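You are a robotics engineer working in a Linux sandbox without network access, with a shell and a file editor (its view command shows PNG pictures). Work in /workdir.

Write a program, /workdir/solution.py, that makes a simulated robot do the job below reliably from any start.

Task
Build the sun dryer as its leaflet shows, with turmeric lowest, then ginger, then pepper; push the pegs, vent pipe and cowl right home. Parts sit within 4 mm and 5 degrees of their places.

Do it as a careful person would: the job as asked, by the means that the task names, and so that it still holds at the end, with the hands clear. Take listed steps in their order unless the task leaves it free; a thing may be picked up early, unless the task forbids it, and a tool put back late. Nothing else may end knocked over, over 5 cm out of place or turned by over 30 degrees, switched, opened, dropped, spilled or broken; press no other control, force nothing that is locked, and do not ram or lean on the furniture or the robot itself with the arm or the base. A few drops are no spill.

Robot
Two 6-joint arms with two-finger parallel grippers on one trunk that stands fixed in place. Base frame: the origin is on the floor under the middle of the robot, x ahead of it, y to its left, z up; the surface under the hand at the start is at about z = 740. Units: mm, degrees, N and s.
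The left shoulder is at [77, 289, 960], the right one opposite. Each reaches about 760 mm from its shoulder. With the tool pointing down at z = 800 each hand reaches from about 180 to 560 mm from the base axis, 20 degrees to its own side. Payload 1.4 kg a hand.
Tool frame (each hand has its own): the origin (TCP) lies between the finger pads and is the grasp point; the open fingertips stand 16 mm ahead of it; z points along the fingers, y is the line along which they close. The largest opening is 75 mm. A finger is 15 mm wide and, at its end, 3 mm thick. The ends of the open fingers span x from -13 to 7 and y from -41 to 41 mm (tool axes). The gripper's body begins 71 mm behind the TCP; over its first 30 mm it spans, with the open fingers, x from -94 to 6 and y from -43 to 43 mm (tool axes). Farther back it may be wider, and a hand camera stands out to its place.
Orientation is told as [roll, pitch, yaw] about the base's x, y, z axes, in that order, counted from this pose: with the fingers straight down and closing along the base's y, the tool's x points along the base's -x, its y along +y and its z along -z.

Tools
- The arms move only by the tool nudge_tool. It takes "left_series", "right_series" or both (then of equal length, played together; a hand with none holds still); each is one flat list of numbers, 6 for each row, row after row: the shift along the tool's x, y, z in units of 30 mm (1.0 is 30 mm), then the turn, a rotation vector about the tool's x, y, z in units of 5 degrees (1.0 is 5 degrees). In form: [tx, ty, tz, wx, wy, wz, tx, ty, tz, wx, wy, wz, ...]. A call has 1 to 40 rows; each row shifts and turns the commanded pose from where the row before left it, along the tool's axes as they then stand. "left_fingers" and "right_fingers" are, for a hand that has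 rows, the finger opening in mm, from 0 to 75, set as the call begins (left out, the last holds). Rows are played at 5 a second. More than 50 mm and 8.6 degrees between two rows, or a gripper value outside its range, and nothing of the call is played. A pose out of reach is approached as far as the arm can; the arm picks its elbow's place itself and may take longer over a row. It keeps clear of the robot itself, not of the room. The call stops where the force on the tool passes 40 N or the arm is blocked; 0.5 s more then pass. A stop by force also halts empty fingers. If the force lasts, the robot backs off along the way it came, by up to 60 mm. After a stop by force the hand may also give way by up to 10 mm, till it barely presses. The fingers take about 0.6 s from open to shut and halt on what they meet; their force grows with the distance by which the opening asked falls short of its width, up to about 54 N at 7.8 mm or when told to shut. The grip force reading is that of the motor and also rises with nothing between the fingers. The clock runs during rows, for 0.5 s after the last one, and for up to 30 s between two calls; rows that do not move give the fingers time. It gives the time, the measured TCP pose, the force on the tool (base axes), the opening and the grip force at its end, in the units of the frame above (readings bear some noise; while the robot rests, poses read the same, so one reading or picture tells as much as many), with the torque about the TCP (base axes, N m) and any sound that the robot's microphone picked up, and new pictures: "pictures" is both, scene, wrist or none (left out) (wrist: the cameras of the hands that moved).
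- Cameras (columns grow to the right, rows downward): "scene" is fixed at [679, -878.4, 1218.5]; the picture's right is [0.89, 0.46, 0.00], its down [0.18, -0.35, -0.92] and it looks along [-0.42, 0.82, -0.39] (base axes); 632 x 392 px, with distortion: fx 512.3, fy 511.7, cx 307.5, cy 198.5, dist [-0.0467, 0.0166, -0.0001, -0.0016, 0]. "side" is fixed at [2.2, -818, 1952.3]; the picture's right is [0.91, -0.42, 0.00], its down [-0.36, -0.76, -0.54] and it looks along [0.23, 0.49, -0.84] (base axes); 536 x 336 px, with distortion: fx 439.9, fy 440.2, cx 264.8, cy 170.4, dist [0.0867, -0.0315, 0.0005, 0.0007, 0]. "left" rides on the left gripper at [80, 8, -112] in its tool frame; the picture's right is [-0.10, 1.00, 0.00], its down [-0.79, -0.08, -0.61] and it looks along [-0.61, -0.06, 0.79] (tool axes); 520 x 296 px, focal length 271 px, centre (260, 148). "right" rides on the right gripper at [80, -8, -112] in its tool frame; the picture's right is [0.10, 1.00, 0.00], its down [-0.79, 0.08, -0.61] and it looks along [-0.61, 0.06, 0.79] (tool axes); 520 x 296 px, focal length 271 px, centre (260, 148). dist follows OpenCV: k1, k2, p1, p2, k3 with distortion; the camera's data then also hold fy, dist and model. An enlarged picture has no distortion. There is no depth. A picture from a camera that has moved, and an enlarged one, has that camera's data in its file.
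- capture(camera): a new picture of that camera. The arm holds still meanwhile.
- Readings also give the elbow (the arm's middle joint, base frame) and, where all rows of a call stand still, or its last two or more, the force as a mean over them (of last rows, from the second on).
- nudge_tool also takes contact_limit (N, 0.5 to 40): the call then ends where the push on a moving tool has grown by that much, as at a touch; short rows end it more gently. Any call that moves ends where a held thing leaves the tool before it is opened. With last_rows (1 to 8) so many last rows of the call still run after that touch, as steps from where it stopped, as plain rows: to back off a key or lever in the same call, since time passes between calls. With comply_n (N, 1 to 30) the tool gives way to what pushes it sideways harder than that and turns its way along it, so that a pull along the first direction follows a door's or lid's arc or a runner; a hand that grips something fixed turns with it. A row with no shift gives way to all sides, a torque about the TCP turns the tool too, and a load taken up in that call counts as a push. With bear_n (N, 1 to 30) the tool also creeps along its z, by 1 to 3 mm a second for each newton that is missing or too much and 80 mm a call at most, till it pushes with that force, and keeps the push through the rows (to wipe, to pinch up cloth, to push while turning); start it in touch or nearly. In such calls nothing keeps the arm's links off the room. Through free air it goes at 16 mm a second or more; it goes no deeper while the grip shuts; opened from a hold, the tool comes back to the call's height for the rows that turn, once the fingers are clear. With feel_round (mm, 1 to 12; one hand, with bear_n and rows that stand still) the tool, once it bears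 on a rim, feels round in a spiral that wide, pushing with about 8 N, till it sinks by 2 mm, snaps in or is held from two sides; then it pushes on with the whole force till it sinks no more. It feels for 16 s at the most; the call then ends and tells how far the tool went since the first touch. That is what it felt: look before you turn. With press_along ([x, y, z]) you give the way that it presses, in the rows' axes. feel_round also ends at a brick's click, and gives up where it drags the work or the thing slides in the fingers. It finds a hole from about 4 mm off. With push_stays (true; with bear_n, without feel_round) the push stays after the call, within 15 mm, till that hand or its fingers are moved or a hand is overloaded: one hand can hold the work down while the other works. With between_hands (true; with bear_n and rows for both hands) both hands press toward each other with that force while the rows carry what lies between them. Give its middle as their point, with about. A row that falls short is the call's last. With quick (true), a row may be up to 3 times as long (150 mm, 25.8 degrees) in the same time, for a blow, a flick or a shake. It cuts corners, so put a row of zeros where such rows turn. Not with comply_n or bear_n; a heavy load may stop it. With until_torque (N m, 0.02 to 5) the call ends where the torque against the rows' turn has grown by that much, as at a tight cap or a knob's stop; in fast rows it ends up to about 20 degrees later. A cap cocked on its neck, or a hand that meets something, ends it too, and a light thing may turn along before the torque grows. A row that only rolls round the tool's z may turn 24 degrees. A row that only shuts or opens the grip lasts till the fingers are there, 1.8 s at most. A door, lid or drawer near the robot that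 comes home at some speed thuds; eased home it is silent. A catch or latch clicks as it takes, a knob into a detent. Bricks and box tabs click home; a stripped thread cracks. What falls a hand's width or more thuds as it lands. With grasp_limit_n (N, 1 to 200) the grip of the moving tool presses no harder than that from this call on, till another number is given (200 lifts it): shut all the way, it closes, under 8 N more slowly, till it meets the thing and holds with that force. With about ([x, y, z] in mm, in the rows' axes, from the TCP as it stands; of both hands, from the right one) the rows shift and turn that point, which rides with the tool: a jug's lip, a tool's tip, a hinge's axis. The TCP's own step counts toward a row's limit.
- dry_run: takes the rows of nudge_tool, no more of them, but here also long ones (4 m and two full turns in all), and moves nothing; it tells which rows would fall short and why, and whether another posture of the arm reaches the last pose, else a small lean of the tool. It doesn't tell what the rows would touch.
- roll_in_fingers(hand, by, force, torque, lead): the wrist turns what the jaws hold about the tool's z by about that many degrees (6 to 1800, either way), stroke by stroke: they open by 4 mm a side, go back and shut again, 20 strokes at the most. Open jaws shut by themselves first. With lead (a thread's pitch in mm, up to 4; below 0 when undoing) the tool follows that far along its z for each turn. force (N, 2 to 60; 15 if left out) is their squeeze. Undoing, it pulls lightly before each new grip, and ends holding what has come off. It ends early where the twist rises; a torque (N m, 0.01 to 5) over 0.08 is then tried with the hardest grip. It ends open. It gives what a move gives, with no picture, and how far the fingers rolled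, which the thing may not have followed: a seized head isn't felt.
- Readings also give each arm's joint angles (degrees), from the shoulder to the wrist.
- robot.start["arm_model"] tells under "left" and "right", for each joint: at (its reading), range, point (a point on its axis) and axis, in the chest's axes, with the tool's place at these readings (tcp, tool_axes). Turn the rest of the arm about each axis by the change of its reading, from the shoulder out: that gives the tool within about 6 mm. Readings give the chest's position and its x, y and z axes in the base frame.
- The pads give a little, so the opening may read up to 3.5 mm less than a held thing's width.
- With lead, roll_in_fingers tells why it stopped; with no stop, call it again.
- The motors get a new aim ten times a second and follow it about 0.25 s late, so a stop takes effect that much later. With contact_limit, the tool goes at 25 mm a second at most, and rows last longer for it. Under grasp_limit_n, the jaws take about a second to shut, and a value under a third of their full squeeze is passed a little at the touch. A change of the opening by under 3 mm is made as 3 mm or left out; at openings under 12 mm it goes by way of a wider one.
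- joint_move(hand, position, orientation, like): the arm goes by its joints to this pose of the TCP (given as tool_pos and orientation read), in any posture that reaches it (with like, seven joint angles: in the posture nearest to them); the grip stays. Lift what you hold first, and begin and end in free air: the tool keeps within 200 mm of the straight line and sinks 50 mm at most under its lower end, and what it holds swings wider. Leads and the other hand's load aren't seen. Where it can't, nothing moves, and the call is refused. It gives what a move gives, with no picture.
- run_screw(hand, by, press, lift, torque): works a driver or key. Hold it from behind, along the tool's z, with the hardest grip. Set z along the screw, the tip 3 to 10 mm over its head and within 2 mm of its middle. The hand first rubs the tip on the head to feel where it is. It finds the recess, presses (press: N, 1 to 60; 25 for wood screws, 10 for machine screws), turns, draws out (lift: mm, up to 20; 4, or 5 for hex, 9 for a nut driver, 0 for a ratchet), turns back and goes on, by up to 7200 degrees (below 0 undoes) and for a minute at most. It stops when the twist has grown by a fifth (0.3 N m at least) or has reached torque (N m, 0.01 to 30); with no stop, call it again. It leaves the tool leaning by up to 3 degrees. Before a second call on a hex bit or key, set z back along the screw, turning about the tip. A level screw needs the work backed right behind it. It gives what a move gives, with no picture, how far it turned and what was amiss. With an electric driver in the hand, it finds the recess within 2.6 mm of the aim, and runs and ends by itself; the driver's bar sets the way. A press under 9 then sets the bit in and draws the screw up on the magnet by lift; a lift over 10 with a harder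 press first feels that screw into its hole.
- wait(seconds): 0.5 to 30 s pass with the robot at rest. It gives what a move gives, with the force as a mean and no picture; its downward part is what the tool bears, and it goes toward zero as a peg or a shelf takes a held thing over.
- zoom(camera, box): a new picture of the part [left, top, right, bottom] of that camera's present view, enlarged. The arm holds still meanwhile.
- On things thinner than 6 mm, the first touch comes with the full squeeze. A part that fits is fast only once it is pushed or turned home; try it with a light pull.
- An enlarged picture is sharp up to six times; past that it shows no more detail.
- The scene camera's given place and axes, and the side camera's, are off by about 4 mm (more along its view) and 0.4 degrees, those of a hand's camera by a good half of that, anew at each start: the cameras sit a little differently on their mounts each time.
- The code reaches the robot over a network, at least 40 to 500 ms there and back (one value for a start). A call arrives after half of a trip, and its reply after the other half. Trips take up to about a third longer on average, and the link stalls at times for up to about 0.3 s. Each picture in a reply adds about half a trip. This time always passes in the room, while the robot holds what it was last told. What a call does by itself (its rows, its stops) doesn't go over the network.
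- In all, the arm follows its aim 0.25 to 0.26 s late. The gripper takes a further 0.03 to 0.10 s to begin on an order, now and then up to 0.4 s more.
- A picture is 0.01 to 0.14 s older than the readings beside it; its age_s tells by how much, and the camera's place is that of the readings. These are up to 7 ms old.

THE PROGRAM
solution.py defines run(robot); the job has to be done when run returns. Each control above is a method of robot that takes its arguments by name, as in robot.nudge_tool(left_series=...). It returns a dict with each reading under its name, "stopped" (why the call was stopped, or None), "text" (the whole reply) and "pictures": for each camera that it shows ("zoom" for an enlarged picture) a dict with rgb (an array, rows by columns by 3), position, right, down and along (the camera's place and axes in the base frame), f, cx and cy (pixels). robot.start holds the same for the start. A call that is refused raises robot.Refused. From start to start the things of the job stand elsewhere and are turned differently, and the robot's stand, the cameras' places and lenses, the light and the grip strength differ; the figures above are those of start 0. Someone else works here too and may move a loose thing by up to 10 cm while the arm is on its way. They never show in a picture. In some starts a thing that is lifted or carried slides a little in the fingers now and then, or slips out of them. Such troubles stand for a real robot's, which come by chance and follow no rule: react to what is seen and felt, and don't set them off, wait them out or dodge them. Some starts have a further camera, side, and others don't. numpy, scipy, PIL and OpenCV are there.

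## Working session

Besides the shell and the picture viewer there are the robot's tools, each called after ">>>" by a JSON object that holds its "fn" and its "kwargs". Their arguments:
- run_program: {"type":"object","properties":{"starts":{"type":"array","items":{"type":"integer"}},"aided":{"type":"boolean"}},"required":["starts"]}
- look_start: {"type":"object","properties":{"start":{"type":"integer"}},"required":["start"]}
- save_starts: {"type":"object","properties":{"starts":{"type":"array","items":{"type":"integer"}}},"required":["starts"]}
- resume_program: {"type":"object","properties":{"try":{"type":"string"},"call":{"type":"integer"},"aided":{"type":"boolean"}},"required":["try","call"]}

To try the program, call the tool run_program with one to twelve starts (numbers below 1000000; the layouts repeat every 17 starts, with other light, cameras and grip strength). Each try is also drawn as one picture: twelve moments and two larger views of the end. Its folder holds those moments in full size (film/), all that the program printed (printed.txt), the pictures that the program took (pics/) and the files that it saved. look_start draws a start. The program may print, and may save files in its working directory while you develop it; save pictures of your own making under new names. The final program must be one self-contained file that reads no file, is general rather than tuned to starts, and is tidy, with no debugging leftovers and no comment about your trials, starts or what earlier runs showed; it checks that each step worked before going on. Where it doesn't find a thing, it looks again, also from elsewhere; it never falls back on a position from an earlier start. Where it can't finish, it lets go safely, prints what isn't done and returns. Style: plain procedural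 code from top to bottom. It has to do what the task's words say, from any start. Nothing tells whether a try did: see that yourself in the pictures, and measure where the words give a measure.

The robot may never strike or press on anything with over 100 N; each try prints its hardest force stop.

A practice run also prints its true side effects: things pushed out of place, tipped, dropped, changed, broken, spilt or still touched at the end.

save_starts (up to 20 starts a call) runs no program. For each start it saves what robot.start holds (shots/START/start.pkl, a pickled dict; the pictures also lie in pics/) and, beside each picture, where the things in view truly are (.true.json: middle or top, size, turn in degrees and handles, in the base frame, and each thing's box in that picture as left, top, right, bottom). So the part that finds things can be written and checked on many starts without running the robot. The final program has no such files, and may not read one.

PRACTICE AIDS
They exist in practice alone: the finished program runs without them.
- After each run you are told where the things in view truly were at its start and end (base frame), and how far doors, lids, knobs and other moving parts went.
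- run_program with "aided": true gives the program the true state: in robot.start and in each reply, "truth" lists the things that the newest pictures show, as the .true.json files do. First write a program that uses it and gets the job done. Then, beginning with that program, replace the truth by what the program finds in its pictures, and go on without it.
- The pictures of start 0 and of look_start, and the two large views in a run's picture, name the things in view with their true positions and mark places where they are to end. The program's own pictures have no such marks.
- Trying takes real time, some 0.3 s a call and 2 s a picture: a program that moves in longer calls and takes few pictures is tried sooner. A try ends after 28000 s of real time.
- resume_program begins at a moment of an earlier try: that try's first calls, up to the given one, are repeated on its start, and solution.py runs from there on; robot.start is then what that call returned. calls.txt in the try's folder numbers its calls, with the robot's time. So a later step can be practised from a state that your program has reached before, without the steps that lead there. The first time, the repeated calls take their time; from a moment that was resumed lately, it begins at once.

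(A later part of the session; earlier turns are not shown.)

```bash
cd /workdir/runs; awk '/checkpoint hover pipe/,/PLAN cowl/' 046_start273/log.txt | grep -v "fit \|snap [0-9]" | cut -c1-200
```

```text
== checkpoint hover pipe call 97 cpu 21 wall 232
  miss 2.67
  [98] 171s nudge_tool left n1 7.2mm pos[285.2, -144.6, 816.4] F[-1.0, 0.3, 0.1] gap28.3 g54.2 
  miss 1.13
  miss 8.92
  [99] 172s nudge_tool left n5 28.5mm pos[284.6, -144.3, 787.8] F[-0.3, 1.7, 1.0] gap28.3 g54.0 
  miss 0.76
  [100] 173s nudge_tool left n1 4.0mm pos[281.7, -144.5, 786.6] F[-0.8, 2.1, 0.7] gap28.3 g54.3 
  miss 1.22
  [101] 174s nudge_tool left n1 2.1mm pos[282.1, -145.7, 786.9] F[-0.7, 2.4, 0.7] gap28.3 g53.7 
  miss 0.59
  [102] 175s nudge_tool left n4 17.5mm pos[280.8, -147.7, 771.2] F[-1.0, 1.8, 4.1] gap28.3 g53.8 contact_limit=16
  at [0. 0. 0.] lag -0.25 [-0.7  -1.47  1.06  0.14 -0.29  0.1 ]
  [103] 176s nudge_tool left n2 5.7mm pos[283.1, -146.8, 771.2] F[-1.8, 0.9, 3.7] gap28.3 g54.4 contact_limit=12
  [104] 176s zoom camera=scene box=[296, 183, 401, 249]
  [105] 176s zoom camera=left box=[146, 62, 371, 190]
  grip pipe [0.72 0.63] slid [-0.74 -0.04 -1.37 -0.33  0.13 -0.32]
  doubt 0.79 helper False
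  lead [ 6.47  2.57 -1.5  -0.03  1.44 -0.13]
  [106] 178s nudge_tool left n3 7.1mm pos[282.6, -148.6, 772.3] F[-0.3, 2.5, 1.4] gap28.3 g54.2 
  [107] 179s nudge_tool left n3 0.0mm pos[283.4, -148.2, 772.3] F[-0.26, 0.68, 0.71] gap43.2 g0.1 left_fingers=43.2
  [108] 180s nudge_tool left n3 21.8mm pos[285.0, -150.5, 792.5] F[0.5, -0.9, -2.1] gap43.2 g0.2 
  [109] 182s nudge_tool left n3 22.9mm pos[286.0, -148.8, 816.0] F[1.1, -3.5, -1.2] gap43.2 g0.1 
  [110] 182s zoom camera=left box=[142, 0, 359, 123]
  [111] 182s zoom camera=scene box=[296, 183, 401, 248]
  result pipe [0.8 0.8] (np.float64(4.185384796167645), np.float64(0.38704027158450666))
    truth pipe in base [-137.39  144.57   14.26] est [-135.77  146.28   14.99] yaw -57.00 est -56.60 tilt 90 [740.0, 769.0] [29.0, 29.0, 54.0]
PLAN side 1 right 7.04 base [ -0.    -4.6  125.86 -97.53  97.53  45.48]
== checkpoint side 1 call 111 cpu 21 wall 252
  [112] 191s nudge_tool left n40 836.5mm pos[319.7, 469.1, 1125.8] F[0.0, -0.3, -1.7] gap43.2 g0.1 
  [113] 192s nudge_tool left n4 14.0mm pos[306.2, 472.4, 1130.7] F[1.4, 0.2, 2.7] gap43.2 g0.1 
  [114] 197s nudge_tool right n22 422.3mm pos[564.9, -266.5, 911.2] F[-1.1, -0.7, 1.4] gap29.9 g0.0 right_fingers=30.0
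  [115] 197s capture camera=scene
  [116] 197s capture camera=right
  [117] 197s zoom camera=right box=[129, 0, 387, 147]
  [118] 197s zoom camera=scene box=[207, 137, 317, 205]
  place side 1 [0.85 0.81] (np.float64(0.56894783048757), np.float64(0.17236436411596873))
    truth side 1 in base [-153.05 -191.05   91.84] est [-154.36 -190.27   92.13] yaw -112.00 est -112.10 tilt 0 [752.0, 912.0] [26.0, 140.0, 160.0]
  [119] 201s nudge_tool right n12 62.1mm pos[610.4, -288.7, 944.7] F[-3.3, 0.4, -1.1] gap29.9 g0.0 
  [120] 203s nudge_tool right n9 37.9mm pos[607.6, -290.8, 906.2] F[0.7, -0.6, 2.2] gap29.9 g0.2 
  [121] 205s nudge_tool right n5 19.6mm pos[611.1, -285.8, 888.3] F[-4.9, -1.1, -0.3] gap29.9 g0.1 
  miss 2.01
  [122] 206s nudge_tool right n1 5.3mm pos[610.1, -287.0, 890.1] F[5.4, 0.6, -1.6] gap29.9 g0.0 
  miss 0.63
  [123] 206s zoom camera=right box=[65, 0, 476, 234]
  place side 1 [0.88] (np.float64(0.1758072564041126), np.float64(0.14223692929630288))
  miss 0.78
  [124] 207s nudge_tool right n4 20.8mm pos[608.7, -288.0, 872.7] F[0.5, 0.4, -0.1] gap29.9 g0.0 contact_limit=14
  miss 1.24
  [125] 208s nudge_tool right n1 2.5mm pos[609.6, -287.3, 871.8] F[-6.0, -0.8, -0.2] gap29.9 g0.0 
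  miss 0.51
  before grip [ 0.01 -0.49  0.03  0.14 -0.09  0.2 ]
  [126] 210s nudge_tool right n3 0.0mm pos[610.6, -287.4, 872.4] F[-4.59, -0.53, 0.01] gap15.9 g54.0 grasp_limit_n=200 right_fingers=0.0
  [127] 211s nudge_tool right n2 13.1mm pos[607.3, -286.7, 878.3] F[0.0, 0.1, -4.1] gap15.9 g53.8 
  [128] 212s nudge_tool right n4 18.5mm pos[609.0, -287.5, 895.7] F[-0.8, 0.4, -4.5] gap15.9 g53.8 
  [129] 213s nudge_tool right n2 6.9mm pos[610.8, -288.1, 903.3] F[4.6, 0.8, -2.0] gap15.9 g54.3 
  [130] 213s capture camera=right
  [131] 213s zoom camera=scene box=[207, 128, 317, 196]
  grip side 1 [0.9  0.74] slid [-0.12  0.01  0.16 -0.03 -0.03 -0.04]
  [132] 215s nudge_tool right n5 12.0mm pos[611.1, -287.6, 915.0] F[2.2, 0.1, -3.0] gap15.9 g53.5 
  [133] 219s nudge_tool right n16 303.0mm pos[515.4, -7.2, 935.3] F[-2.9, -4.1, -2.2] gap15.9 g54.2 
  [134] 219s zoom camera=scene box=[179, 136, 341, 237]
  [135] 219s capture camera=right
  grip side 1 [0.85 0.88] slid [-0.14 -0.08 -0.2  -0.06 -0.1  -0.05]
  doubt 0.61 helper False
  [136] 221s nudge_tool right n6 21.3mm pos[513.2, -7.4, 911.9] F[2.5, 2.8, -1.5] gap15.9 g54.2 
  miss 0.69
  [137] 221s zoom camera=scene box=[186, 144, 335, 237]
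  [138] 221s capture camera=right
  grip side 1 [0.86 0.89] slid [-0.14 -0.02  0.08 -0.05 -0.03 -0.16]
  doubt 0.63 helper False
    truth side 1 in base [ 74.33   1.15 129.  ] est [ 74.32   0.09 129.35] yaw -111.00 est -110.90 tilt 0 [789.0, 949.0] [26.0, 140.0, 160.0]
== checkpoint hover side 1 call 138 cpu 22 wall 309
  miss 0.95
  miss 1.92
  [139] 222s nudge_tool right n1 7.5mm pos[514.9, -8.4, 908.4] F[-1.8, -1.4, -1.8] gap15.9 g53.9 
  miss 0.96
  [140] 222s nudge_tool right n1 1.1mm pos[515.2, -9.5, 905.0] F[1.4, 3.0, -2.0] gap15.9 g54.5 
  miss 0.58
  [141] 223s nudge_tool right n1 5.5mm pos[515.3, -10.1, 901.2] F[3.7, 3.9, -1.4] gap15.9 g53.6 contact_limit=16
  at [-0.03 -0.   19.67] lag -1.03 [ 0.54 -0.74  0.95  0.02 -0.07 -0.08]
  [142] 224s nudge_tool right n1 5.3mm pos[513.8, -7.2, 898.8] F[-2.1, -2.7, -1.1] gap15.9 g54.2 contact_limit=16
  at [-0.02 -0.   15.33] lag 0.91 [-0.85 -0.25 -0.4  -0.14  0.15  0.1 ]
  [143] 225s nudge_tool right n2 5.3mm pos[514.1, -6.4, 892.8] F[-3.3, -4.2, -1.4] gap15.9 g54.0 contact_limit=16
  at [-0.02 -0.   11.  ] lag -0.80 [ 0.39  0.56  0.78  0.18  0.11 -0.23]
  [144] 226s nudge_tool right n3 10.3mm pos[513.4, -6.8, 882.8] F[-2.4, -1.0, -1.3] gap15.9 g53.8 contact_limit=16
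  at [0. 0. 0.] lag 0.24 [-0.11 -0.17 -0.24  0.03  0.03 -0.08]
  [145] 227s nudge_tool right n1 1.8mm pos[514.2, -7.4, 882.3] F[1.7, 2.9, 3.0] gap15.9 g54.3 contact_limit=12
  [146] 227s zoom camera=scene box=[195, 155, 326, 237]
  [147] 227s capture camera=right
  grip side 1 [0.87 0.89] slid [-0.34 -0.12  0.27  0.02  0.1  -0.09]
  doubt 0.76 helper False
  lead [ 3.75 -0.16  0.91  0.22 -0.06 -0.1 ]
  [148] 228s nudge_tool right n2 3.9mm pos[515.0, -8.2, 883.0] F[-1.2, -1.1, -2.9] gap15.9 g53.6 
  [149] 230s nudge_tool right n3 0.0mm pos[518.2, -5.1, 887.9] F[-0.36, -0.45, -0.42] gap29.9 g0.1 right_fingers=30.0
  [150] 231s nudge_tool right n3 21.2mm pos[518.8, -6.2, 905.4] F[0.1, -0.3, -1.4] gap29.9 g0.1 
  [151] 232s nudge_tool right n4 24.7mm pos[518.4, -7.0, 930.9] F[-1.1, -0.1, -2.0] gap29.9 g0.1 
  [152] 232s zoom camera=right box=[51, 0, 472, 240]
  [153] 232s zoom camera=scene box=[195, 155, 326, 236]
  result side 1 [0.91 0.91] (np.float64(0.5203353544987467), np.float64(0.21120488622732075))
    truth side 1 in base [ 75.6    0.59 100.01] est [ 75.26  -0.16 100.44] yaw -111.00 est -110.90 tilt 0 [760.0, 920.0] [26.0, 140.0, 160.0]
  home? side 1 0.52 0.21
PLAN side 2 right 6.44 base [  0.     3.86 126.6  104.1  104.1  -37.89]
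== checkpoint side 2 call 153 cpu 22 wall 329
  [154] 234s nudge_tool right n7 21.3mm pos[518.9, -7.5, 951.6] F[-1.0, -1.2, -2.6] gap29.9 g0.1 
  [155] 239s nudge_tool right n18 331.2mm pos[546.2, -330.0, 927.1] F[3.2, 0.2, 0.0] gap29.9 g0.0 
  [156] 240s nudge_tool right n3 0.0mm pos[546.1, -330.0, 927.2] F[3.2, 0.56, 0.44] gap29.9 g0.0 right_fingers=30.0
  [157] 240s capture camera=scene
  [158] 240s capture camera=right
  [159] 240s zoom camera=right box=[147, 0, 418, 154]
  [160] 240s zoom camera=scene box=[218, 134, 327, 202]
  place side 2 [0.87 0.89] (np.float64(0.43966814873985394), np.float64(0.150509443169156))
    truth side 2 in base [-203.82 -190.2    91.29] est [-204.49 -188.74   91.75] yaw 68.00 est 68.00 tilt 0 [752.0, 912.0] [26.0, 140.0, 160.0]
  [161] 243s nudge_tool right n12 57.1mm pos[586.9, -344.4, 892.1] F[-6.3, 0.4, -0.7] gap29.9 g0.0 
  miss 0.53
  [162] 243s zoom camera=right box=[84, 0, 501, 237]
  place side 2 [0.84] (np.float64(0.16560263542008744), np.float64(0.057822903208324866))
  miss 0.72
  [163] 245s nudge_tool right n4 20.0mm pos[588.1, -346.1, 875.3] F[0.6, 0.5, 1.6] gap29.9 g0.0 contact_limit=14
  miss 2.43
  [164] 246s nudge_tool right n1 5.6mm pos[586.3, -342.8, 872.2] F[4.6, -0.8, -0.2] gap29.9 g0.0 
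  miss 1.87
  [165] 246s nudge_tool right n1 2.1mm pos[587.0, -342.0, 874.5] F[-1.4, 0.0, -1.9] gap29.9 g0.0 
  miss 0.70
  before grip [ 0.55 -0.15  0.37 -0.09  0.16  0.03]
  [166] 248s nudge_tool right n3 0.0mm pos[587.3, -342.1, 875.0] F[-0.97, -0.09, -0.5] gap15.9 g54.0 grasp_limit_n=200 right_fingers=0.0
  [167] 249s nudge_tool right n2 11.6mm pos[583.7, -341.0, 882.1] F[-0.3, -0.5, -3.5] gap15.9 g54.0 
  [168] 250s nudge_tool right n3 17.3mm pos[585.1, -341.5, 898.0] F[0.8, 0.0, -3.2] gap15.9 g54.5 
  [169] 251s nudge_tool right n2 6.4mm pos[587.4, -342.9, 905.5] F[-5.3, -0.3, -2.6] gap15.9 g54.2 
  [170] 251s zoom camera=right box=[72, 0, 514, 251]
  [171] 251s zoom camera=scene box=[218, 126, 326, 193]
  grip side 2 [0.82 0.85] slid [-0.48 -0.22 -0.4  -0.12 -0.09  0.2 ]
  [172] 255s nudge_tool right n14 234.8mm pos[458.5, -155.7, 934.8] F[2.0, 1.7, -1.5] gap15.9 g54.1 
  [173] 255s zoom camera=scene box=[219, 128, 370, 221]
  [174] 255s zoom camera=right box=[73, 0, 514, 251]
  grip side 2 [0.87 0.8 ] slid [-0.34 -0.2  -0.14 -0.1   0.01  0.04]
  doubt 0.58 helper False
  [175] 257s nudge_tool right n6 24.8mm pos[453.5, -156.2, 913.4] F[2.2, 0.1, -0.5] gap15.9 g54.2 
  miss 4.04
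  [176] 258s nudge_tool right n1 3.9mm pos[457.0, -154.2, 912.9] F[2.2, 0.8, -2.2] gap15.9 g53.9 
  miss 2.21
  [177] 258s nudge_tool right n1 3.2mm pos[456.0, -154.7, 912.3] F[-2.2, -1.1, -2.1] gap15.9 g54.1 
  miss 0.67
  [178] 258s zoom camera=scene box=[226, 136, 364, 221]
  [179] 258s zoom camera=right box=[72, 0, 512, 251]
  grip side 2 [0.88 0.8 ] slid [-0.19 -0.22 -0.4  -0.04  0.    0.01]
  doubt 0.53 helper False
    truth side 2 in base [-73.8   -0.76 129.96] est [-74.58   0.11 130.17] yaw 70.00 est 69.30 tilt 0 [790.0, 950.0] [26.0, 140.0, 160.0]
== checkpoint hover side 2 call 179 cpu 23 wall 371
  miss 0.71
  miss 1.98
  [180] 260s nudge_tool right n2 7.0mm pos[456.2, -155.7, 906.6] F[0.2, 0.2, 0.2] gap15.9 g54.0 
  miss 0.86
  [181] 260s nudge_tool right n1 2.7mm pos[455.9, -156.4, 906.1] F[1.6, 1.0, -2.0] gap15.9 g54.3 
  miss 1.30
  [182] 261s nudge_tool right n1 1.4mm pos[456.9, -158.1, 906.0] F[1.7, 1.8, -1.4] gap15.9 g54.3 
  miss 1.41
  [183] 262s nudge_tool right n1 3.5mm pos[455.9, -156.9, 905.5] F[1.3, 1.0, -1.2] gap15.9 g53.8 
  miss 1.49
  [184] 263s nudge_tool right n1 4.9mm pos[455.9, -155.6, 902.3] F[-0.8, 0.1, 0.1] gap15.9 g53.9 contact_limit=16
  at [-0.06  0.03 19.67] lag 0.49 [-0.29 -0.17 -0.39  0.06  0.29 -0.17]
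  [185] 264s nudge_tool right n2 5.5mm pos[455.9, -155.9, 896.7] F[0.6, -0.1, 0.2] gap15.9 g53.9 contact_limit=16
  at [-0.05  0.02 15.33] lag -0.73 [ 0.24 -0.75  0.75  0.06 -0.09  0.12]
  [186] 264s nudge_tool right n1 4.6mm pos[456.1, -154.4, 892.1] F[0.5, -0.2, 0.3] gap15.9 g54.0 contact_limit=16
  at [-0.04  0.01 11.  ] lag -1.02 [ 0.67  0.75  0.76  0.12  0.09 -0.2 ]
  [187] 266s nudge_tool right n3 10.9mm pos[456.0, -156.8, 882.4] F[-0.6, 1.2, 1.7] gap15.9 g54.0 contact_limit=16
  at [0. 0. 0.] lag 0.36 [ 0.32  0.11 -0.74 -0.12 -0.28  0.05]
  [188] 267s nudge_tool right n1 1.6mm pos[456.5, -157.1, 882.1] F[-2.9, -1.1, 1.0] gap15.9 g53.7 contact_limit=12
  [189] 267s zoom camera=scene box=[234, 146, 356, 221]
  [190] 267s capture camera=right
  grip side 2 [0.91 0.8 ] slid [-0.19 -0.21 -0.28 -0.04  0.   -0.06]
  doubt 0.53 helper False
  lead [ 1.29  0.94  1.11 -0.28  0.17  0.08]
  [191] 268s nudge_tool right n3 0.0mm pos[456.7, -157.1, 882.0] F[-3.34, -1.52, 0.04] gap29.9 g0.0 right_fingers=30.0
  [192] 270s nudge_tool right n3 20.1mm pos[460.2, -155.4, 900.6] F[-0.7, -0.1, -0.6] gap29.9 g0.0 
  [193] 271s nudge_tool right n3 23.8mm pos[456.6, -157.0, 924.0] F[-0.3, 0.0, -1.4] gap29.9 g0.1 
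  [194] 271s zoom camera=right box=[100, 0, 489, 221]
  [195] 271s zoom camera=scene box=[234, 146, 356, 221]
  result side 2 [0.97 0.9 ] (np.float64(0.17909510183043267), np.float64(0.1139126398612992))
    truth side 2 in base [-75.05  -0.04  99.99] est [-75.17  -0.1  100.05] yaw 69.00 est 69.10 tilt 0 [760.0, 920.0] [26.0, 140.0, 160.0]
  home? side 2 0.18 0.11
PLAN back right 9.67 base [ -4.01   0.   102.46   0.   138.01  -0.  ]
== checkpoint back call 195 cpu 24 wall 395
  [196] 273s nudge_tool right n8 30.0mm pos[457.5, -157.6, 954.5] F[1.2, 0.6, -0.6] gap29.9 g0.0 
  [197] 277s nudge_tool right n14 245.3mm pos[520.9, -383.7, 908.7] F[-2.2, 0.1, 0.0] gap29.9 g0.0 
  [198] 278s nudge_tool right n4 12.0mm pos[524.7, -384.7, 897.2] F[0.1, 0.7, 1.3] gap29.9 g0.0 
  [199] 279s nudge_tool right n3 0.0mm pos[524.7, -384.7, 896.9] F[-1.53, 0.62, 0.54] gap13.8 g0.2 right_fingers=14.0
  [200] 279s capture camera=scene
  [201] 279s capture camera=right
  [202] 279s zoom camera=right box=[143, 0, 400, 146]
  [203] 279s zoom camera=scene box=[233, 137, 338, 202]
  place back [0.9  0.87] (np.float64(0.6672176230514378), np.float64(0.14421859522238345))
    truth back in base [-268.37 -189.14   73.24] est [-269.79 -188.11   73.14] yaw -22.00 est -22.10 tilt 0 [752.0, 876.0] [156.0, 6.0, 124.0]
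  [204] 283s nudge_tool right n11 52.9mm pos[563.7, -400.2, 867.8] F[-3.5, 0.6, 0.6] gap13.8 g0.1 
  miss 0.56
  [205] 283s capture camera=right
  place back [0.86] (np.float64(0.28725711097551054), np.float64(0.12579713038869014))
  miss 1.09
  [206] 284s nudge_tool right n4 19.9mm pos[564.1, -400.9, 848.8] F[-1.7, 1.0, 1.9] gap13.8 g0.1 contact_limit=14
  miss 1.08
  before grip [-0.4   0.86 -0.32  0.11  0.12 -0.03]
  [207] 286s nudge_tool right n3 0.0mm pos[564.3, -400.4, 848.9] F[-2.67, 0.61, 0.85] gap5.3 g54.6 grasp_limit_n=200 right_fingers=0.0
  [208] 287s nudge_tool right n2 13.8mm pos[563.6, -398.8, 859.4] F[4.7, -1.3, -2.4] gap5.3 g54.0 
  [209] 288s nudge_tool right n3 13.8mm pos[564.5, -397.8, 872.4] F[5.6, -1.3, -1.2] gap5.3 g53.7 
  [210] 289s nudge_tool right n2 6.5mm pos[564.8, -398.5, 877.6] F[0.3, -0.3, -2.0] gap5.3 g54.2 
  [211] 289s capture camera=right
  [212] 289s zoom camera=scene box=[233, 129, 338, 194]
  grip back [0.93 0.89] slid [-0.3  -0.07  0.47 -0.18  0.09  0.09]
  [213] 295s nudge_tool right n23 340.3mm pos[541.1, -104.9, 1018.5] F[-3.4, -0.1, -2.9] gap5.3 g53.8 
  [214] 295s zoom camera=scene box=[162, 104, 359, 226]
  [215] 295s capture camera=right
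  grip back [0.92 0.89] slid [-0.22  0.09 -0.34 -0.06  0.06 -0.12]
  doubt 0.62 helper False
  [216] 297s nudge_tool right n6 23.6mm pos[541.0, -103.1, 995.5] F[7.4, 0.6, 1.5] gap5.3 g54.0 
  miss 1.64
  [217] 298s nudge_tool right n1 4.0mm pos[542.0, -103.0, 996.2] F[-1.4, -1.1, -0.9] gap5.3 g53.8 
  miss 0.85
  [218] 298s zoom camera=scene box=[169, 112, 352, 226]
  [219] 298s capture camera=right
< truncated lines 220-794 >
..._limit_n=15 right_fingers=0.0
  [527] 688s nudge_tool right n3 0.0mm pos[444.1, -163.3, 919.5] F[0.16, 0.01, 1.75] gap34.3 g7.5 grasp_limit_n=4 right_fingers=0.0
  [528] 689s nudge_tool right n3 0.0mm pos[444.7, -161.5, 919.3] F[-0.92, -0.31, 0.41] gap52.2 g0.0 grasp_limit_n=4 right_fingers=52.0
  [529] 690s nudge_tool right n3 0.0mm pos[444.7, -161.5, 919.3] F[-1.88, -1.02, -0.08] gap52.2 g0.1 grasp_limit_n=200 right_fingers=52.0
  [530] 691s nudge_tool right n3 20.0mm pos[445.1, -161.7, 937.5] F[0.5, 0.7, -1.6] gap52.2 g0.1 
  [531] 692s nudge_tool right n3 23.8mm pos[443.6, -160.2, 960.0] F[0.1, 0.1, -1.8] gap52.2 g0.0 
  [532] 692s zoom camera=right box=[177, 13, 351, 111]
  [533] 692s zoom camera=scene box=[243, 128, 348, 193]
  pinched 32.90 [0.93 0.71] [-1.29  0.39 -0.04  0.32 -0.32 -0.86]
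    truth peg 1 in base [-83.71  -0.55 163.93] est [-82.4    0.29 164.38] yaw 68.00 est 68.20 tilt 0 [897.0, 911.0] [47.0, 14.0, 14.0]
  home? peg 1 0.49 0.98
PLAN peg 2 right 21.88 base [ -2.61  -0.    11.81 169.16  -0.   -61.57]
== checkpoint peg 2 call 533 cpu 39 wall 1061
  [534] 697s nudge_tool right n14 148.0mm pos[346.3, -58.3, 922.0] F[1.1, 1.8, 1.0] gap26.2 g0.1 right_fingers=26.0
  [535] 700s nudge_tool right n13 109.8mm pos[344.5, -58.5, 813.4] F[0.0, 1.1, 0.3] gap26.2 g0.0 right_fingers=26.0
  [536] 700s capture camera=scene
  [537] 700s capture camera=right
  [538] 700s zoom camera=right box=[151, 0, 389, 135]
  [539] 700s zoom camera=scene box=[277, 195, 382, 261]
  place peg 2 [0.92 0.99] (np.float64(0.21654343913261181), np.float64(0.16867006091255257))
    truth peg 2 in base [-37.32 147.38   7.72] est [-36.22 148.3    7.26] yaw -152.00 est -152.80 tilt 0 [740.0, 754.0] [47.0, 14.0, 14.0]
  [540] 703s nudge_tool right n9 40.7mm pos[344.8, -59.3, 773.7] F[0.1, 0.7, 1.5] gap26.2 g0.1 
  miss 0.31
  [541] 703s zoom camera=right box=[140, 0, 395, 145]
  place peg 2 [0.68] (np.float64(0.27412143593322164), np.float64(0.8699675330717273))
  miss 0.82
  [542] 705s nudge_tool right n4 19.4mm pos[343.8, -60.0, 753.8] F[-1.1, -0.8, 2.2] gap26.2 g0.0 contact_limit=14
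  miss 1.33
  [543] 705s nudge_tool right n1 3.6mm pos[343.5, -58.0, 754.9] F[0.5, -0.2, -2.1] gap26.2 g0.1 
  miss 1.38
  [544] 706s nudge_tool right n1 4.2mm pos[346.0, -60.3, 754.7] F[0.0, 1.6, 1.1] gap26.2 g0.2 
  miss 0.55
  before grip [ 0.48  0.01 -0.25 -0.03  0.08  0.16]
  [545] 708s nudge_tool right n3 0.0mm pos[346.0, -60.3, 754.7] F[-0.29, 0.42, 0.07] gap12.7 g54.3 grasp_limit_n=200 right_fingers=0.0
  [546] 709s nudge_tool right n3 18.0mm pos[347.5, -59.0, 771.1] F[0.5, -0.6, -2.1] gap12.7 g54.3 
  [547] 710s nudge_tool right n5 27.7mm pos[346.6, -61.5, 797.7] F[1.2, 0.5, -2.2] gap12.7 g54.2 
  [548] 710s zoom camera=right box=[133, 27, 399, 178]
  [549] 710s zoom camera=scene box=[277, 180, 383, 246]
  grip peg 2 [0.59 0.9 ] slid [-0.22 -0.01 -0.59  0.08 -0.8   0.43]
  [550] 714s nudge_tool right n12 55.3mm pos[361.6, -33.1, 843.2] F[0.9, 0.6, -1.7] gap12.7 g54.1 
  [551] 717s nudge_tool right n13 118.0mm pos[411.4, 6.8, 940.6] F[-3.1, -2.7, -2.0] gap12.7 g53.6 
  [552] 720s nudge_tool right n13 131.3mm pos[535.4, 36.0, 942.7] F[-5.0, -2.3, -0.9] gap12.7 g54.2 
  [553] 720s zoom camera=scene box=[199, 136, 304, 201]
  [554] 720s zoom camera=right box=[118, 0, 425, 175]
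  grip peg 2 [0.66 0.93] slid [ 0.42 -0.04 -0.77  0.06 -0.42 -0.38]
  doubt 0.49 helper False
  [555] 722s nudge_tool right n5 13.0mm pos[537.0, 37.3, 928.7] F[0.0, 0.0, -0.7] gap12.7 g54.0 
  miss 0.96
  [556] 722s zoom camera=scene box=[198, 139, 304, 204]
  [557] 722s zoom camera=right box=[111, 0, 434, 184]
  grip peg 2 [0.9  0.65] slid [ 0.52 -0.04 -0.56  0.08 -0.79 -0.39]
  doubt 0.48 helper False
    truth peg 2 in base [118.56  -0.49 178.08] est [119.41  -0.54 178.29] yaw -110.00 est -110.90 tilt 0 [911.0, 925.0] [47.0, 14.0, 14.0]
== checkpoint hover peg 2 call 557 cpu 41 wall 1112
  miss 1.33
  miss 13.11
  [558] 724s nudge_tool right n3 13.9mm pos[535.6, 35.4, 915.6] F[8.0, 3.9, 0.2] gap12.7 g53.8 
  miss 0.55
  [559] 725s nudge_tool right n1 4.0mm pos[533.0, 32.3, 915.8] F[7.4, 4.6, 1.0] gap12.7 g53.8 contact_limit=16
  at [ 5.35 14.01  0.49] lag 0.32 [-0.42  1.09 -0.02  0.03 -0.   -0.06]
  [560] 726s nudge_tool right n2 4.4mm pos[533.1, 26.7, 915.7] F[-5.9, -2.6, -3.3] gap12.7 g53.8 contact_limit=16
  at [ 3.92 10.28  0.49] lag -0.92 [ 0.57 -1.06 -0.74 -0.04 -0.09 -0.14]
  [561] 727s nudge_tool right n1 3.3mm pos[530.6, 24.8, 915.5] F[6.9, 2.9, 1.2] gap12.7 g54.2 contact_limit=16
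  at [2.5  6.54 0.49] lag 0.39 [-0.32  0.59  0.22 -0.04 -0.09 -0.15]
  [562] 728s nudge_tool right n2 7.1mm pos[529.0, 17.8, 915.2] F[5.7, 2.8, 2.0] gap12.7 g54.2 contact_limit=16
  at [0.  0.  0.5] lag 0.24 [-0.06 -0.47  0.32  0.19  0.    0.01]
  [563] 728s zoom camera=scene box=[201, 141, 307, 206]
  [564] 728s zoom camera=right box=[132, 25, 400, 177]
  grip peg 2 [0.78 1.  ] slid [ 0.43  0.02 -0.46 -0.08 -0.63 -0.43]
  doubt 0.54 helper False
  lead [-0.51  1.01  0.18 -0.74 -0.23  0.3 ]
  [565] 730s nudge_tool right n3 0.0mm pos[530.1, 17.4, 918.7] F[-3.08, -1.25, -0.69] gap25.8 g0.0 right_fingers=26.0
  [566] 731s nudge_tool right n3 15.8mm pos[529.4, 18.7, 934.9] F[-8.2, -3.3, -1.3] gap25.8 g0.0 
  [567] 732s nudge_tool right n4 25.2mm pos[529.1, 18.1, 959.3] F[1.8, 0.7, 1.8] gap25.8 g0.1 
  [568] 732s zoom camera=right box=[150, 0, 393, 139]
  [569] 732s zoom camera=scene box=[201, 141, 307, 206]
  result peg 2 [0.99 0.9 ] (np.float64(0.8112657400529188), np.float64(0.42854642749795))
    truth peg 2 in base [ 97.19  -0.08 163.98] est [ 98.13  -0.29 164.37] yaw -111.00 est -110.60 tilt 0 [897.0, 911.0] [47.0, 14.0, 14.0]
  pinch left 14.10 5.95 289 [ -2.7  -17.11  14.11 -89.61  94.5   43.69]
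  [570] 741s nudge_tool right n37 627.2mm pos[297.4, -467.8, 1124.4] F[1.3, 0.2, 1.7] gap25.8 g0.1 
  [571] 748s nudge_tool left n33 600.5mm pos[497.8, 8.4, 956.0] F[0.4, -0.3, 1.9] gap75.0 g0.0 left_fingers=75.0
  miss 3.47
  [572] 749s nudge_tool left n2 12.5mm pos[499.3, 10.2, 944.1] F[0.5, -1.0, 1.0] gap75.0 g0.1 
  miss 0.32
  [573] 749s zoom camera=left box=[110, 0, 358, 141]
  [574] 749s zoom camera=scene box=[205, 140, 310, 205]
  miss 0.22
  [575] 751s nudge_tool left n5 19.2mm pos[498.6, 7.5, 926.3] F[1.1, -2.0, 1.4] gap75.0 g0.1 contact_limit=14
  miss 1.57
  [576] 752s nudge_tool left n1 3.2mm pos[497.3, 6.3, 926.1] F[-0.1, 0.1, -0.3] gap75.0 g0.1 
  miss 0.75
== checkpoint pinch peg 2 call 576 cpu 42 wall 1151
  [577] 758s nudge_tool left n3 0.0mm pos[498.9, 9.9, 926.1] F[-0.97, -0.84, -0.36] gap33.6 g53.9 grasp_limit_n=200 left_fingers=0.0
  [578] 759s nudge_tool left n3 0.0mm pos[499.0, 10.0, 926.1] F[-0.4, -1.32, -1.06] gap33.6 g53.5 grasp_limit_n=200 left_fingers=0.0
  [579] 760s nudge_tool left n3 0.0mm pos[498.6, 9.7, 925.9] F[2.28, -2.84, 0.23] gap34.0 g19.0 grasp_limit_n=15 left_fingers=0.0
  [580] 761s nudge_tool left n3 0.0mm pos[498.7, 9.7, 926.0] F[-1.07, 0.32, -1.73] gap34.5 g8.2 grasp_limit_n=4 left_fingers=0.0
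  [581] 763s nudge_tool left n3 0.0mm pos[498.6, 7.2, 927.5] F[-0.62, 0.49, -0.65] gap52.4 g0.1 grasp_limit_n=4 left_fingers=52.0
  [582] 764s nudge_tool left n3 0.0mm pos[498.7, 7.1, 927.6] F[-1.19, 0.61, -0.48] gap52.4 g0.1 grasp_limit_n=200 left_fingers=52.0
  [583] 765s nudge_tool left n3 17.8mm pos[499.2, 7.4, 944.1] F[-1.8, 1.3, -1.8] gap52.4 g0.1 
  [584] 766s nudge_tool left n4 25.7mm pos[501.0, 9.8, 969.9] F[0.9, -1.3, -1.8] gap52.4 g0.0 
  [585] 766s zoom camera=left box=[141, 0, 342, 115]
  [586] 766s zoom camera=scene box=[205, 140, 310, 205]
  pinched 33.60 [0.87 0.97] [-0.29 -0.04 -0.21 -0.97  0.21  0.42]
    truth peg 2 in base [ 83.22  -0.04 164.  ] est [ 84.17   0.26 164.6 ] yaw -111.00 est -110.60 tilt 0 [897.0, 911.0] [47.0, 14.0, 14.0]
  home? peg 2 1.98 1.08
  [587] 774s nudge_tool left n33 589.9mm pos[305.6, 474.4, 1127.6] F[-2.1, -1.4, -3.1] gap52.4 g0.1 
  [588] 779s nudge_tool right n22 419.1mm pos[412.2, -121.4, 963.6] F[-2.0, -2.6, 0.0] gap11.7 g0.0 right_fingers=12.0
  [589] 779s zoom camera=right box=[158, 19, 351, 129]
  [590] 779s zoom camera=scene box=[245, 126, 350, 191]
  inspected peg 1 [0.95 0.8 ] 0.82
    truth peg 1 in base [-84.45  -1.13 164.02] est [-82.84   0.16 164.44] yaw 68.00 est 68.50 tilt 0 [897.0, 911.0] [47.0, 14.0, 14.0]
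  [591] 785s nudge_tool right n23 415.0mm pos[293.4, -464.0, 1122.5] F[0.3, -0.8, 2.1] gap11.7 g0.1 
  [592] 792s nudge_tool left n31 574.9mm pos[437.4, 16.5, 957.3] F[-1.3, 2.1, 0.8] gap12.4 g0.0 left_fingers=12.0
  [593] 792s zoom camera=left box=[186, 32, 339, 120]
  [594] 792s zoom camera=scene box=[203, 138, 309, 204]
  inspected peg 2 [0.94 0.98] 0.43
    truth peg 2 in base [ 83.27  -0.   163.97] est [ 84.37   0.14 164.52] yaw -111.00 est -110.10 tilt 0 [897.0, 911.0] [47.0, 14.0, 14.0]
PLAN pipe right 7.44 base [  7.37   0.    45.16 159.67  -0.   -83.12]
== checkpoint pipe call 594 cpu 43 wall 1206
  [595] 799s nudge_tool left n31 571.2mm pos[303.2, 472.5, 1123.8] F[0.9, -0.7, -1.4] gap12.4 g0.1 
  [596] 808s nudge_tool right n40 420.6mm pos[309.6, -143.3, 903.6] F[0.6, 0.1, 0.8] gap42.8 g0.1 right_fingers=43.2
  [597] 811s nudge_tool right n13 85.4mm pos[293.8, -143.2, 821.9] F[0.4, -1.9, 1.9] gap42.8 g0.0 right_fingers=43.2
  [598] 811s capture camera=scene
  [599] 811s capture camera=right
  [600] 811s zoom camera=right box=[175, 64, 339, 157]
  [601] 811s zoom camera=scene box=[296, 183, 401, 248]
  place pipe [0.77 0.65] (np.float64(0.8462374319332319), np.float64(0.4709815372320246))
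    truth pipe in base [-137.87  144.08   14.61] est [-136.87  144.96   14.77] yaw -57.00 est -56.40 tilt 90 [740.0, 769.0] [29.0, 29.0, 54.0]
  [602] 815s nudge_tool right n10 42.0mm pos[293.5, -141.7, 779.8] F[0.5, -0.9, 1.8] gap42.8 g0.1 
  miss 1.34
  [603] 816s nudge_tool right n1 2.2mm pos[293.6, -144.5, 778.2] F[1.2, 3.1, -2.1] gap42.8 g0.0 
  miss 1.02
  [604] 816s zoom camera=right box=[156, 44, 363, 161]
  place pipe [0.78] (np.float64(0.41577121272330625), np.float64(0.7078884141184841))
  miss 1.98
  [605] 816s nudge_tool right n1 0.6mm pos[295.2, -142.4, 779.6] F[-0.2, -1.1, 0.8] gap42.8 g0.0 
  miss 1.17
  [606] 818s nudge_tool right n4 19.2mm pos[294.7, -144.6, 761.6] F[-0.2, 0.3, 1.7] gap42.8 g0.1 contact_limit=14
  miss 1.27
  [607] 819s nudge_tool right n1 2.5mm pos[294.3, -141.3, 761.1] F[-1.5, -2.0, 0.9] gap42.8 g0.0 
  miss 1.22
  before grip [0.48 1.   0.1  0.29 0.16 0.15]
  [608] 820s nudge_tool right n3 0.0mm pos[294.0, -142.1, 761.2] F[0.47, 0.34, 0.43] gap28.3 g53.9 grasp_limit_n=200 right_fingers=0.0
  [609] 821s nudge_tool right n3 16.6mm pos[295.7, -143.7, 776.0] F[0.6, 2.6, -2.5] gap28.3 g54.1 
  [610] 823s nudge_tool right n5 29.2mm pos[294.5, -144.0, 804.0] F[-0.1, -0.2, -0.9] gap28.3 g54.0 
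  [611] 823s zoom camera=right box=[148, 32, 379, 163]
  [612] 823s zoom camera=scene box=[296, 169, 402, 234]
  grip pipe [0.8] slid [ 1.55 -0.23 -0.82 -0.68 -1.41  0.97]
  [613] 827s nudge_tool right n16 143.4mm pos[264.0, -86.6, 929.6] F[0.3, 0.7, -1.6] gap28.3 g54.0 
  [614] 832s nudge_tool right n19 203.0mm pos[427.5, -93.3, 1029.4] F[0.3, 0.8, -1.4] gap28.3 g54.4 
  [615] 835s nudge_tool right n13 72.6mm pos[487.0, -85.6, 990.4] F[-2.3, 0.2, 0.1] gap28.3 g53.9 
  [616] 835s zoom camera=scene box=[225, 117, 331, 182]
  [617] 835s zoom camera=right box=[132, 0, 417, 162]
  grip pipe [0.81 0.75] slid [ 1.47 -0.26  0.24 -0.43 -3.36  0.61]
  doubt 0.45 helper False
  [618] 837s nudge_tool right n7 27.8mm pos[484.3, -83.5, 963.4] F[-3.7, -1.7, -0.9] gap28.3 g54.7 
  miss 1.46
  [619] 838s nudge_tool right n1 3.3mm pos[482.8, -84.6, 963.5] F[0.0, -0.3, -2.0] gap28.3 g54.1 
  miss 1.28
  [620] 838s zoom camera=scene box=[225, 122, 331, 187]
  [621] 838s zoom camera=right box=[125, 0, 406, 160]
  grip pipe [0.8  0.75] slid [ 2.96 -0.27  2.13 -0.28 -2.45  0.4 ]
  doubt 0.41 helper False
    truth pipe in base [ -0.43  -0.11 207.  ] est [  0.3    0.96 207.  ] yaw -171.00 est -170.70 tilt 2 [919.0, 974.0] [29.0, 29.0, 54.0]
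== checkpoint hover pipe call 621 cpu 46 wall 1276
  miss 1.91
  [622] 840s nudge_tool right n1 5.3mm pos[482.2, -82.9, 967.1] F[-1.7, -1.2, -0.6] gap28.3 g53.5 
  miss 0.58
  miss 2.02
  [623] 841s nudge_tool right n2 9.1mm pos[483.7, -84.1, 961.7] F[-0.4, -0.1, 0.8] gap28.3 g53.9 
  miss 1.06
  [624] 841s nudge_tool right n1 2.0mm pos[482.9, -83.2, 961.5] F[2.4, 0.5, -1.4] gap28.3 g53.4 
  miss 1.17
  [625] 842s nudge_tool right n1 2.7mm pos[481.5, -82.5, 960.4] F[3.2, 1.9, -0.4] gap28.3 g54.1 
  miss 0.72
  [626] 843s nudge_tool right n2 8.2mm pos[482.4, -84.3, 955.0] F[0.3, 2.0, 1.7] gap28.3 g54.1 contact_limit=16
  at [-0.07  0.02 13.67] lag -1.45 [ 1.61  0.58  0.27 -0.38  0.04 -0.24]
  [627] 844s nudge_tool right n1 3.1mm pos[483.0, -85.0, 951.7] F[2.4, 1.2, 1.7] gap28.3 g53.7 contact_limit=16
  at [-0.05  0.01  9.33] lag -0.43 [ 0.49 -0.22  0.07  0.06  0.23 -0.07]
  [628] 845s nudge_tool right n1 4.6mm pos[483.4, -85.0, 948.0] F[0.3, 0.2, 2.2] gap28.3 g53.6 contact_limit=16
  at [-0.02  0.01  5.  ] lag 0.21 [-0.25 -0.3  -0.    0.06  0.13 -0.06]
  [629] 846s nudge_tool right n2 6.9mm pos[483.7, -82.1, 943.1] F[0.4, 2.0, 3.4] gap28.3 g54.0 contact_limit=16
  at [0. 0. 0.] lag 0.33 [-1.26  0.18  1.1   0.22 -0.25  0.28]
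  [630] 847s nudge_tool right n2 2.9mm pos[484.2, -81.7, 943.1] F[-2.5, -0.9, 2.6] gap28.3 g54.2 contact_limit=12
  [631] 847s zoom camera=scene box=[225, 126, 331, 191]
  [632] 847s zoom camera=right box=[141, 19, 382, 155]
  grip pipe [0.71 0.8 ] slid [ 3.08 -0.24  2.73 -0.22 -2.84  0.31]
  doubt 0.40 helper False
  lead [ 3.95 -0.94 -1.49  0.05  0.74 -0.66]
  [633] 849s nudge_tool right n2 4.3mm pos[485.0, -81.5, 943.5] F[-5.3, -2.1, -0.9] gap28.3 g53.7 
  [634] 850s nudge_tool right n4 17.3mm pos[483.9, -81.8, 942.1] F[0.04, -0.19, 4.78] gap28.3 g54.4 
  [635] 851s nudge_tool right n4 17.2mm pos[483.0, -82.7, 940.6] F[-1.16, -0.3, 9.65] gap28.3 g53.1 
  [636] 853s nudge_tool right n4 17.1mm pos[481.3, -83.6, 938.5] F[0.83, 0.25, 13.2] gap28.3 g54.0 
  [637] 854s nudge_tool right n4 17.0mm pos[480.0, -83.5, 936.6] F[0.2, -0.46, 15.89] gap28.3 g53.5  || heard: snap
  [638] 856s nudge_tool right n6 68.5mm pos[483.3, -82.0, 942.3] F[-4.0, -2.2, -1.5] gap28.3 g54.3 
  lead [-1.22  0.09  0.23  0.09 -0.32 -0.23]
  [639] 857s nudge_tool right n3 0.0mm pos[484.1, -81.0, 943.3] F[-2.63, -1.95, -0.66] gap43.2 g0.1 right_fingers=43.2
  [640] 858s nudge_tool right n3 18.1mm pos[484.8, -81.7, 961.5] F[0.3, 0.0, -2.4] gap43.2 g0.0 
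  [641] 860s nudge_tool right n4 24.5mm pos[485.7, -82.7, 986.0] F[-0.1, 0.9, -1.2] gap43.2 g0.1 
  [642] 860s zoom camera=right box=[158, 0, 380, 126]
  [643] 860s zoom camera=scene box=[225, 126, 330, 191]
  result pipe [0.83 0.82] (np.float64(0.871760882409125), np.float64(0.14299030245083597))
    truth pipe in base [  0.88  -1.05 186.  ] est [  0.54   0.43 186.19] yaw -171.00 est -171.10 tilt 0 [899.0, 953.0] [29.0, 29.0, 54.0]
  home? pipe 0.71 0.14
PLAN cowl left 6.91 base [ -5.66   0.    22.66   0.   135.01  -0.  ]
```

```bash
cd /workdir; ls -t dev/*.py | tr '\n' ' '; ls -d runs/02[5-9]* runs/03[0-6]* | tr '\n' ' '; for d in runs/02[6-9]* runs/03[0-5]*; do echo "$d: $(wc -l < $d/calls.txt) $(head -c 150 $d/printed.txt | tr '\n' '|')"; done
```

```text
dev/t_disp.py dev/prog.py dev/t_peg.py dev/t_way.py dev/hooks.py dev/t_side.py dev/moved.py dev/t_plan.py dev/t_edge.py dev/t_flat2.py dev/t_flat.py dev/drop.py dev/t_fall.py dev/x.py dev/t_x.py dev/t_slab.py dev/ed.py dev/t_far.py dev/t_cowl.py dev/xlib.py dev/few.py dev/t_pipe.py dev/t_geo.py dev/empty.py dev/t_find.py dev/t_v.py dev/t_cand.py dev/tools.py dev/run4.py dev/t_survey.py dev/t_plan2.py dev/t_pinch.py dev/run3.py dev/t_stiff.py dev/t_snap.py dev/run1.py dev/run2.py dev/t_cal.py dev/pm.py dev/fitgeo.py dev/geom.py dev/explore.py dev/kin.py runs/025_start18 runs/025_start22 runs/025_start27 runs/025_start31 runs/026_start22 runs/027_start22 runs/028_start22 runs/029_start22 runs/030_start22 runs/031_start22 runs/032_start22 runs/033_start19 runs/033_start20 runs/033_start21 runs/033_start24 runs/033_start27 runs/033_start31 runs/034_start24 runs/035_start102 runs/035_start103 runs/035_start107 runs/035_start108 runs/035_start110 runs/035_start111 runs/035_start112 runs/035_start115 runs/036_start120 runs/036_start121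 runs/036_start122 runs/036_start123 runs/036_start124 runs/036_start125 runs/036_start126 runs/036_start127 runs/026_start22: 462    TRUTH {'name': 'roof peg', 'centre': [364.0, -70.0, 904.0], 'size': [47.0, 14.0, 14.0], 'yaw': -2.0, 'tilt': 1, 'foot_top_z': [897.0, 912.0]} {'nam
runs/027_start22: 485 6 35.6 4.1 0|10 34.9 11.4 0|15 34.9 11.7 0|20 34.6 20.0 0|28 34.4 26.7 0|200 33.7 50.5 0|f 4 F [-4.4, -3.3, -0.8] moved [ 2.13 -0.18 -0.03 -0.33 -0.31
runs/028_start22: 494 poke (np.float64(2.230407819685234), 'left') [ 14.   1.  88.  -8. 297.]|('side', [524.0, -76.0, 840.0], 0) ('side', [373.0, -70.0, 840.0], 0) (' peg',
runs/029_start22: 487 poke (np.float64(2.230407819685234), 'left') [ 14.   1.  88.  -8. 297.]|('side', [524.0, -76.0, 840.0], 0) ('side', [373.0, -70.0, 840.0], 0) (' peg',
runs/030_start22: 498 poke (np.float64(2.230407819685234), 'left') [ 14.   1.  88.  -8. 297.]|208 [9.02 9.11 9.13]|37.3|('side', [524.0, -76.0, 840.0], 0) ('side', [374.0, 
runs/031_start22: 477 26 [9.62 9.77 9.93] [-16.6    0.    12.42   0.   145.01   0.  ]|12.8 ('side', [524.0, -76.0, 840.0], 0) ('side', [374.0, -70.0, 840.0], 0) (' peg', [3
runs/032_start22: 477 26 [9.62 9.77 9.93] [-16.6    0.    12.42   0.   145.01   0.  ]|12.8 ('side', [524.0, -76.0, 840.0], 0) ('side', [374.0, -70.0, 840.0], 0) (' peg', [3
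runs/033_start19: 773 Stopped: the cowl was not where it had been seen|Not done: cowl|setbacks 6 cpu 65|
runs/033_start20: 1141 Stopped: not found: ginger|Not done: ginger, cowl|setbacks 6 cpu 105|
runs/033_start21: 884 The dryer is built.|setbacks 3 cpu 72|
runs/033_start24: 846 The dryer is built.|setbacks 5 cpu 66|
runs/033_start27: 677 Stopped: no grasp was found that serves both where it lies and where it goes|Not done: peg 2, pipe, cowl|setbacks 6 cpu 57|
runs/033_start31: 628 Stopped: no clear way was found|Not done: ginger, pepper, pane, roof, peg 1, peg 2, pipe, cowl|setbacks 6 cpu 59|
runs/034_start24: 545 2 34.5 3.3 0|4 34.5 3.9 0|8 34.0 7.5 0|16 33.8 14.3 0|200 33.0 49.7 0|16 33.5 19.1 0|8 34.0 8.0 0|4 34.0 7.6 0|2 34.0 6.0 0|('side', [548.0, -143.0, 8
runs/035_start102: 733 The dryer is built.|setbacks 3 cpu 61|
runs/035_start103: 751 The dryer is built.|setbacks 1 cpu 54|
runs/035_start107: 630 The dryer is built.|setbacks 0 cpu 51|
runs/035_start108: 775 The dryer is built.|setbacks 1 cpu 57|
runs/035_start110: 711 The dryer is built.|setbacks 1 cpu 54|
runs/035_start111: 733 Stopped: not found: pane|Not done: pane, roof, peg 1, peg 2, pipe, cowl|setbacks 6 cpu 89|
runs/035_start112: 865 Stopped: no grasp was found that serves both where it lies and where it goes|Not done: peg 2, pipe, cowl|setbacks 6 cpu 67|
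runs/035_start115: 720 Stopped: no grasp was found that serves both where it lies and where it goes|Not done: pipe, cowl|setbacks 6 cpu 61|
```

```bash
cd /workdir; cat dev/xlib.py | cut -c1-220; ls pics | head -30
```

```text
from PIL import Image as _I
def shot(cam,pts,tag):
    p=snapshot(cam,pts)
    if p: _I.fromarray(p['rgb']).save(tag+'.png')
def tr(*names):
    r=W['robot'].capture(camera='scene')
    return ' '.join(str((t['name'][-4:],t['centre'],t['tilt'])) for t in r['truth'] if any(n in t['name'] for n in names))
def ramp(hand,point,d,forces,*names,each=None):
    q0=W['state'][hand]['q'];T0=pose(hand);p,a=joint_axes(hand,link_frames(hand,true_joints(hand),pose('mount '+hand)))
    lead=np.degrees((a*np.cross((point-p)/1000,d)).sum(1)/STIFFNESS);last=0
    for f in forces:
        n=2+int(abs(f-last)/4)
        P=link_frames(hand,q0+np.r_[np.linspace(last,f,n+1),f,f][:,None]*lead,nominal_mount(hand))[5];last=f
        ok=nudge(hand,inv(P[:-1])@P[1:]);r=DEV['reply']
        print('f',f,'F',r[hand+'_ft_force'],'moved',tw(shift(*-point)@pose(hand)@inv(T0)@shift(*point)),'snaps',W['snaps'],tr(*names) if names else '')
        if each: each(f)
        if not ok: break
def poke_plan(name,hands=HANDS):
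    S=pose(name);S=site_pose(name,seat_site(name,W['seated'][name]));best=[]
    n=4000;tilt,yaw,roll=RNG.uniform((30,-25,0),(90,25,360),(n,3)).T
    P=shift(-19.2,0,1)@turn('z',yaw)@turn('y',-tilt)@turn('z',roll)@DOWN@shift(-1,0,-16)
    tips=apply(P,box(-5,7,-3,3,16,16));lead=tips[np.arange(n),tips[...,0].argmax(1)]
    P=shift(-19.2-lead[:,0],-lead[:,1]*.7,-lead[:,2]*.7)@P
    for hand in hands:
        boxes=obstacles(hand,[name],False)
        q=[joints_for(hand,S@shift(x)@P) for x in(-12,0,6)]
        room=np.min([joint_room(hand,x) for x in q],0);gap=np.min([clearance(hand,x,gripper_balls(0),boxes) for x in q[:2]],0)
        c=np.where((room>3)&(gap>1),np.degrees(np.arccos(P[:,0,2]))/10+20/np.maximum(room,1),1e9);k=c.argmin()
        best.append((c[k],hand,P[k],room[k],gap[k],tilt[k],yaw[k],roll[k]))
    b=min(best,key=lambda b:b[0]);print('poke',b[:2],np.round(b[3:]));return b[1],b[2],S
```

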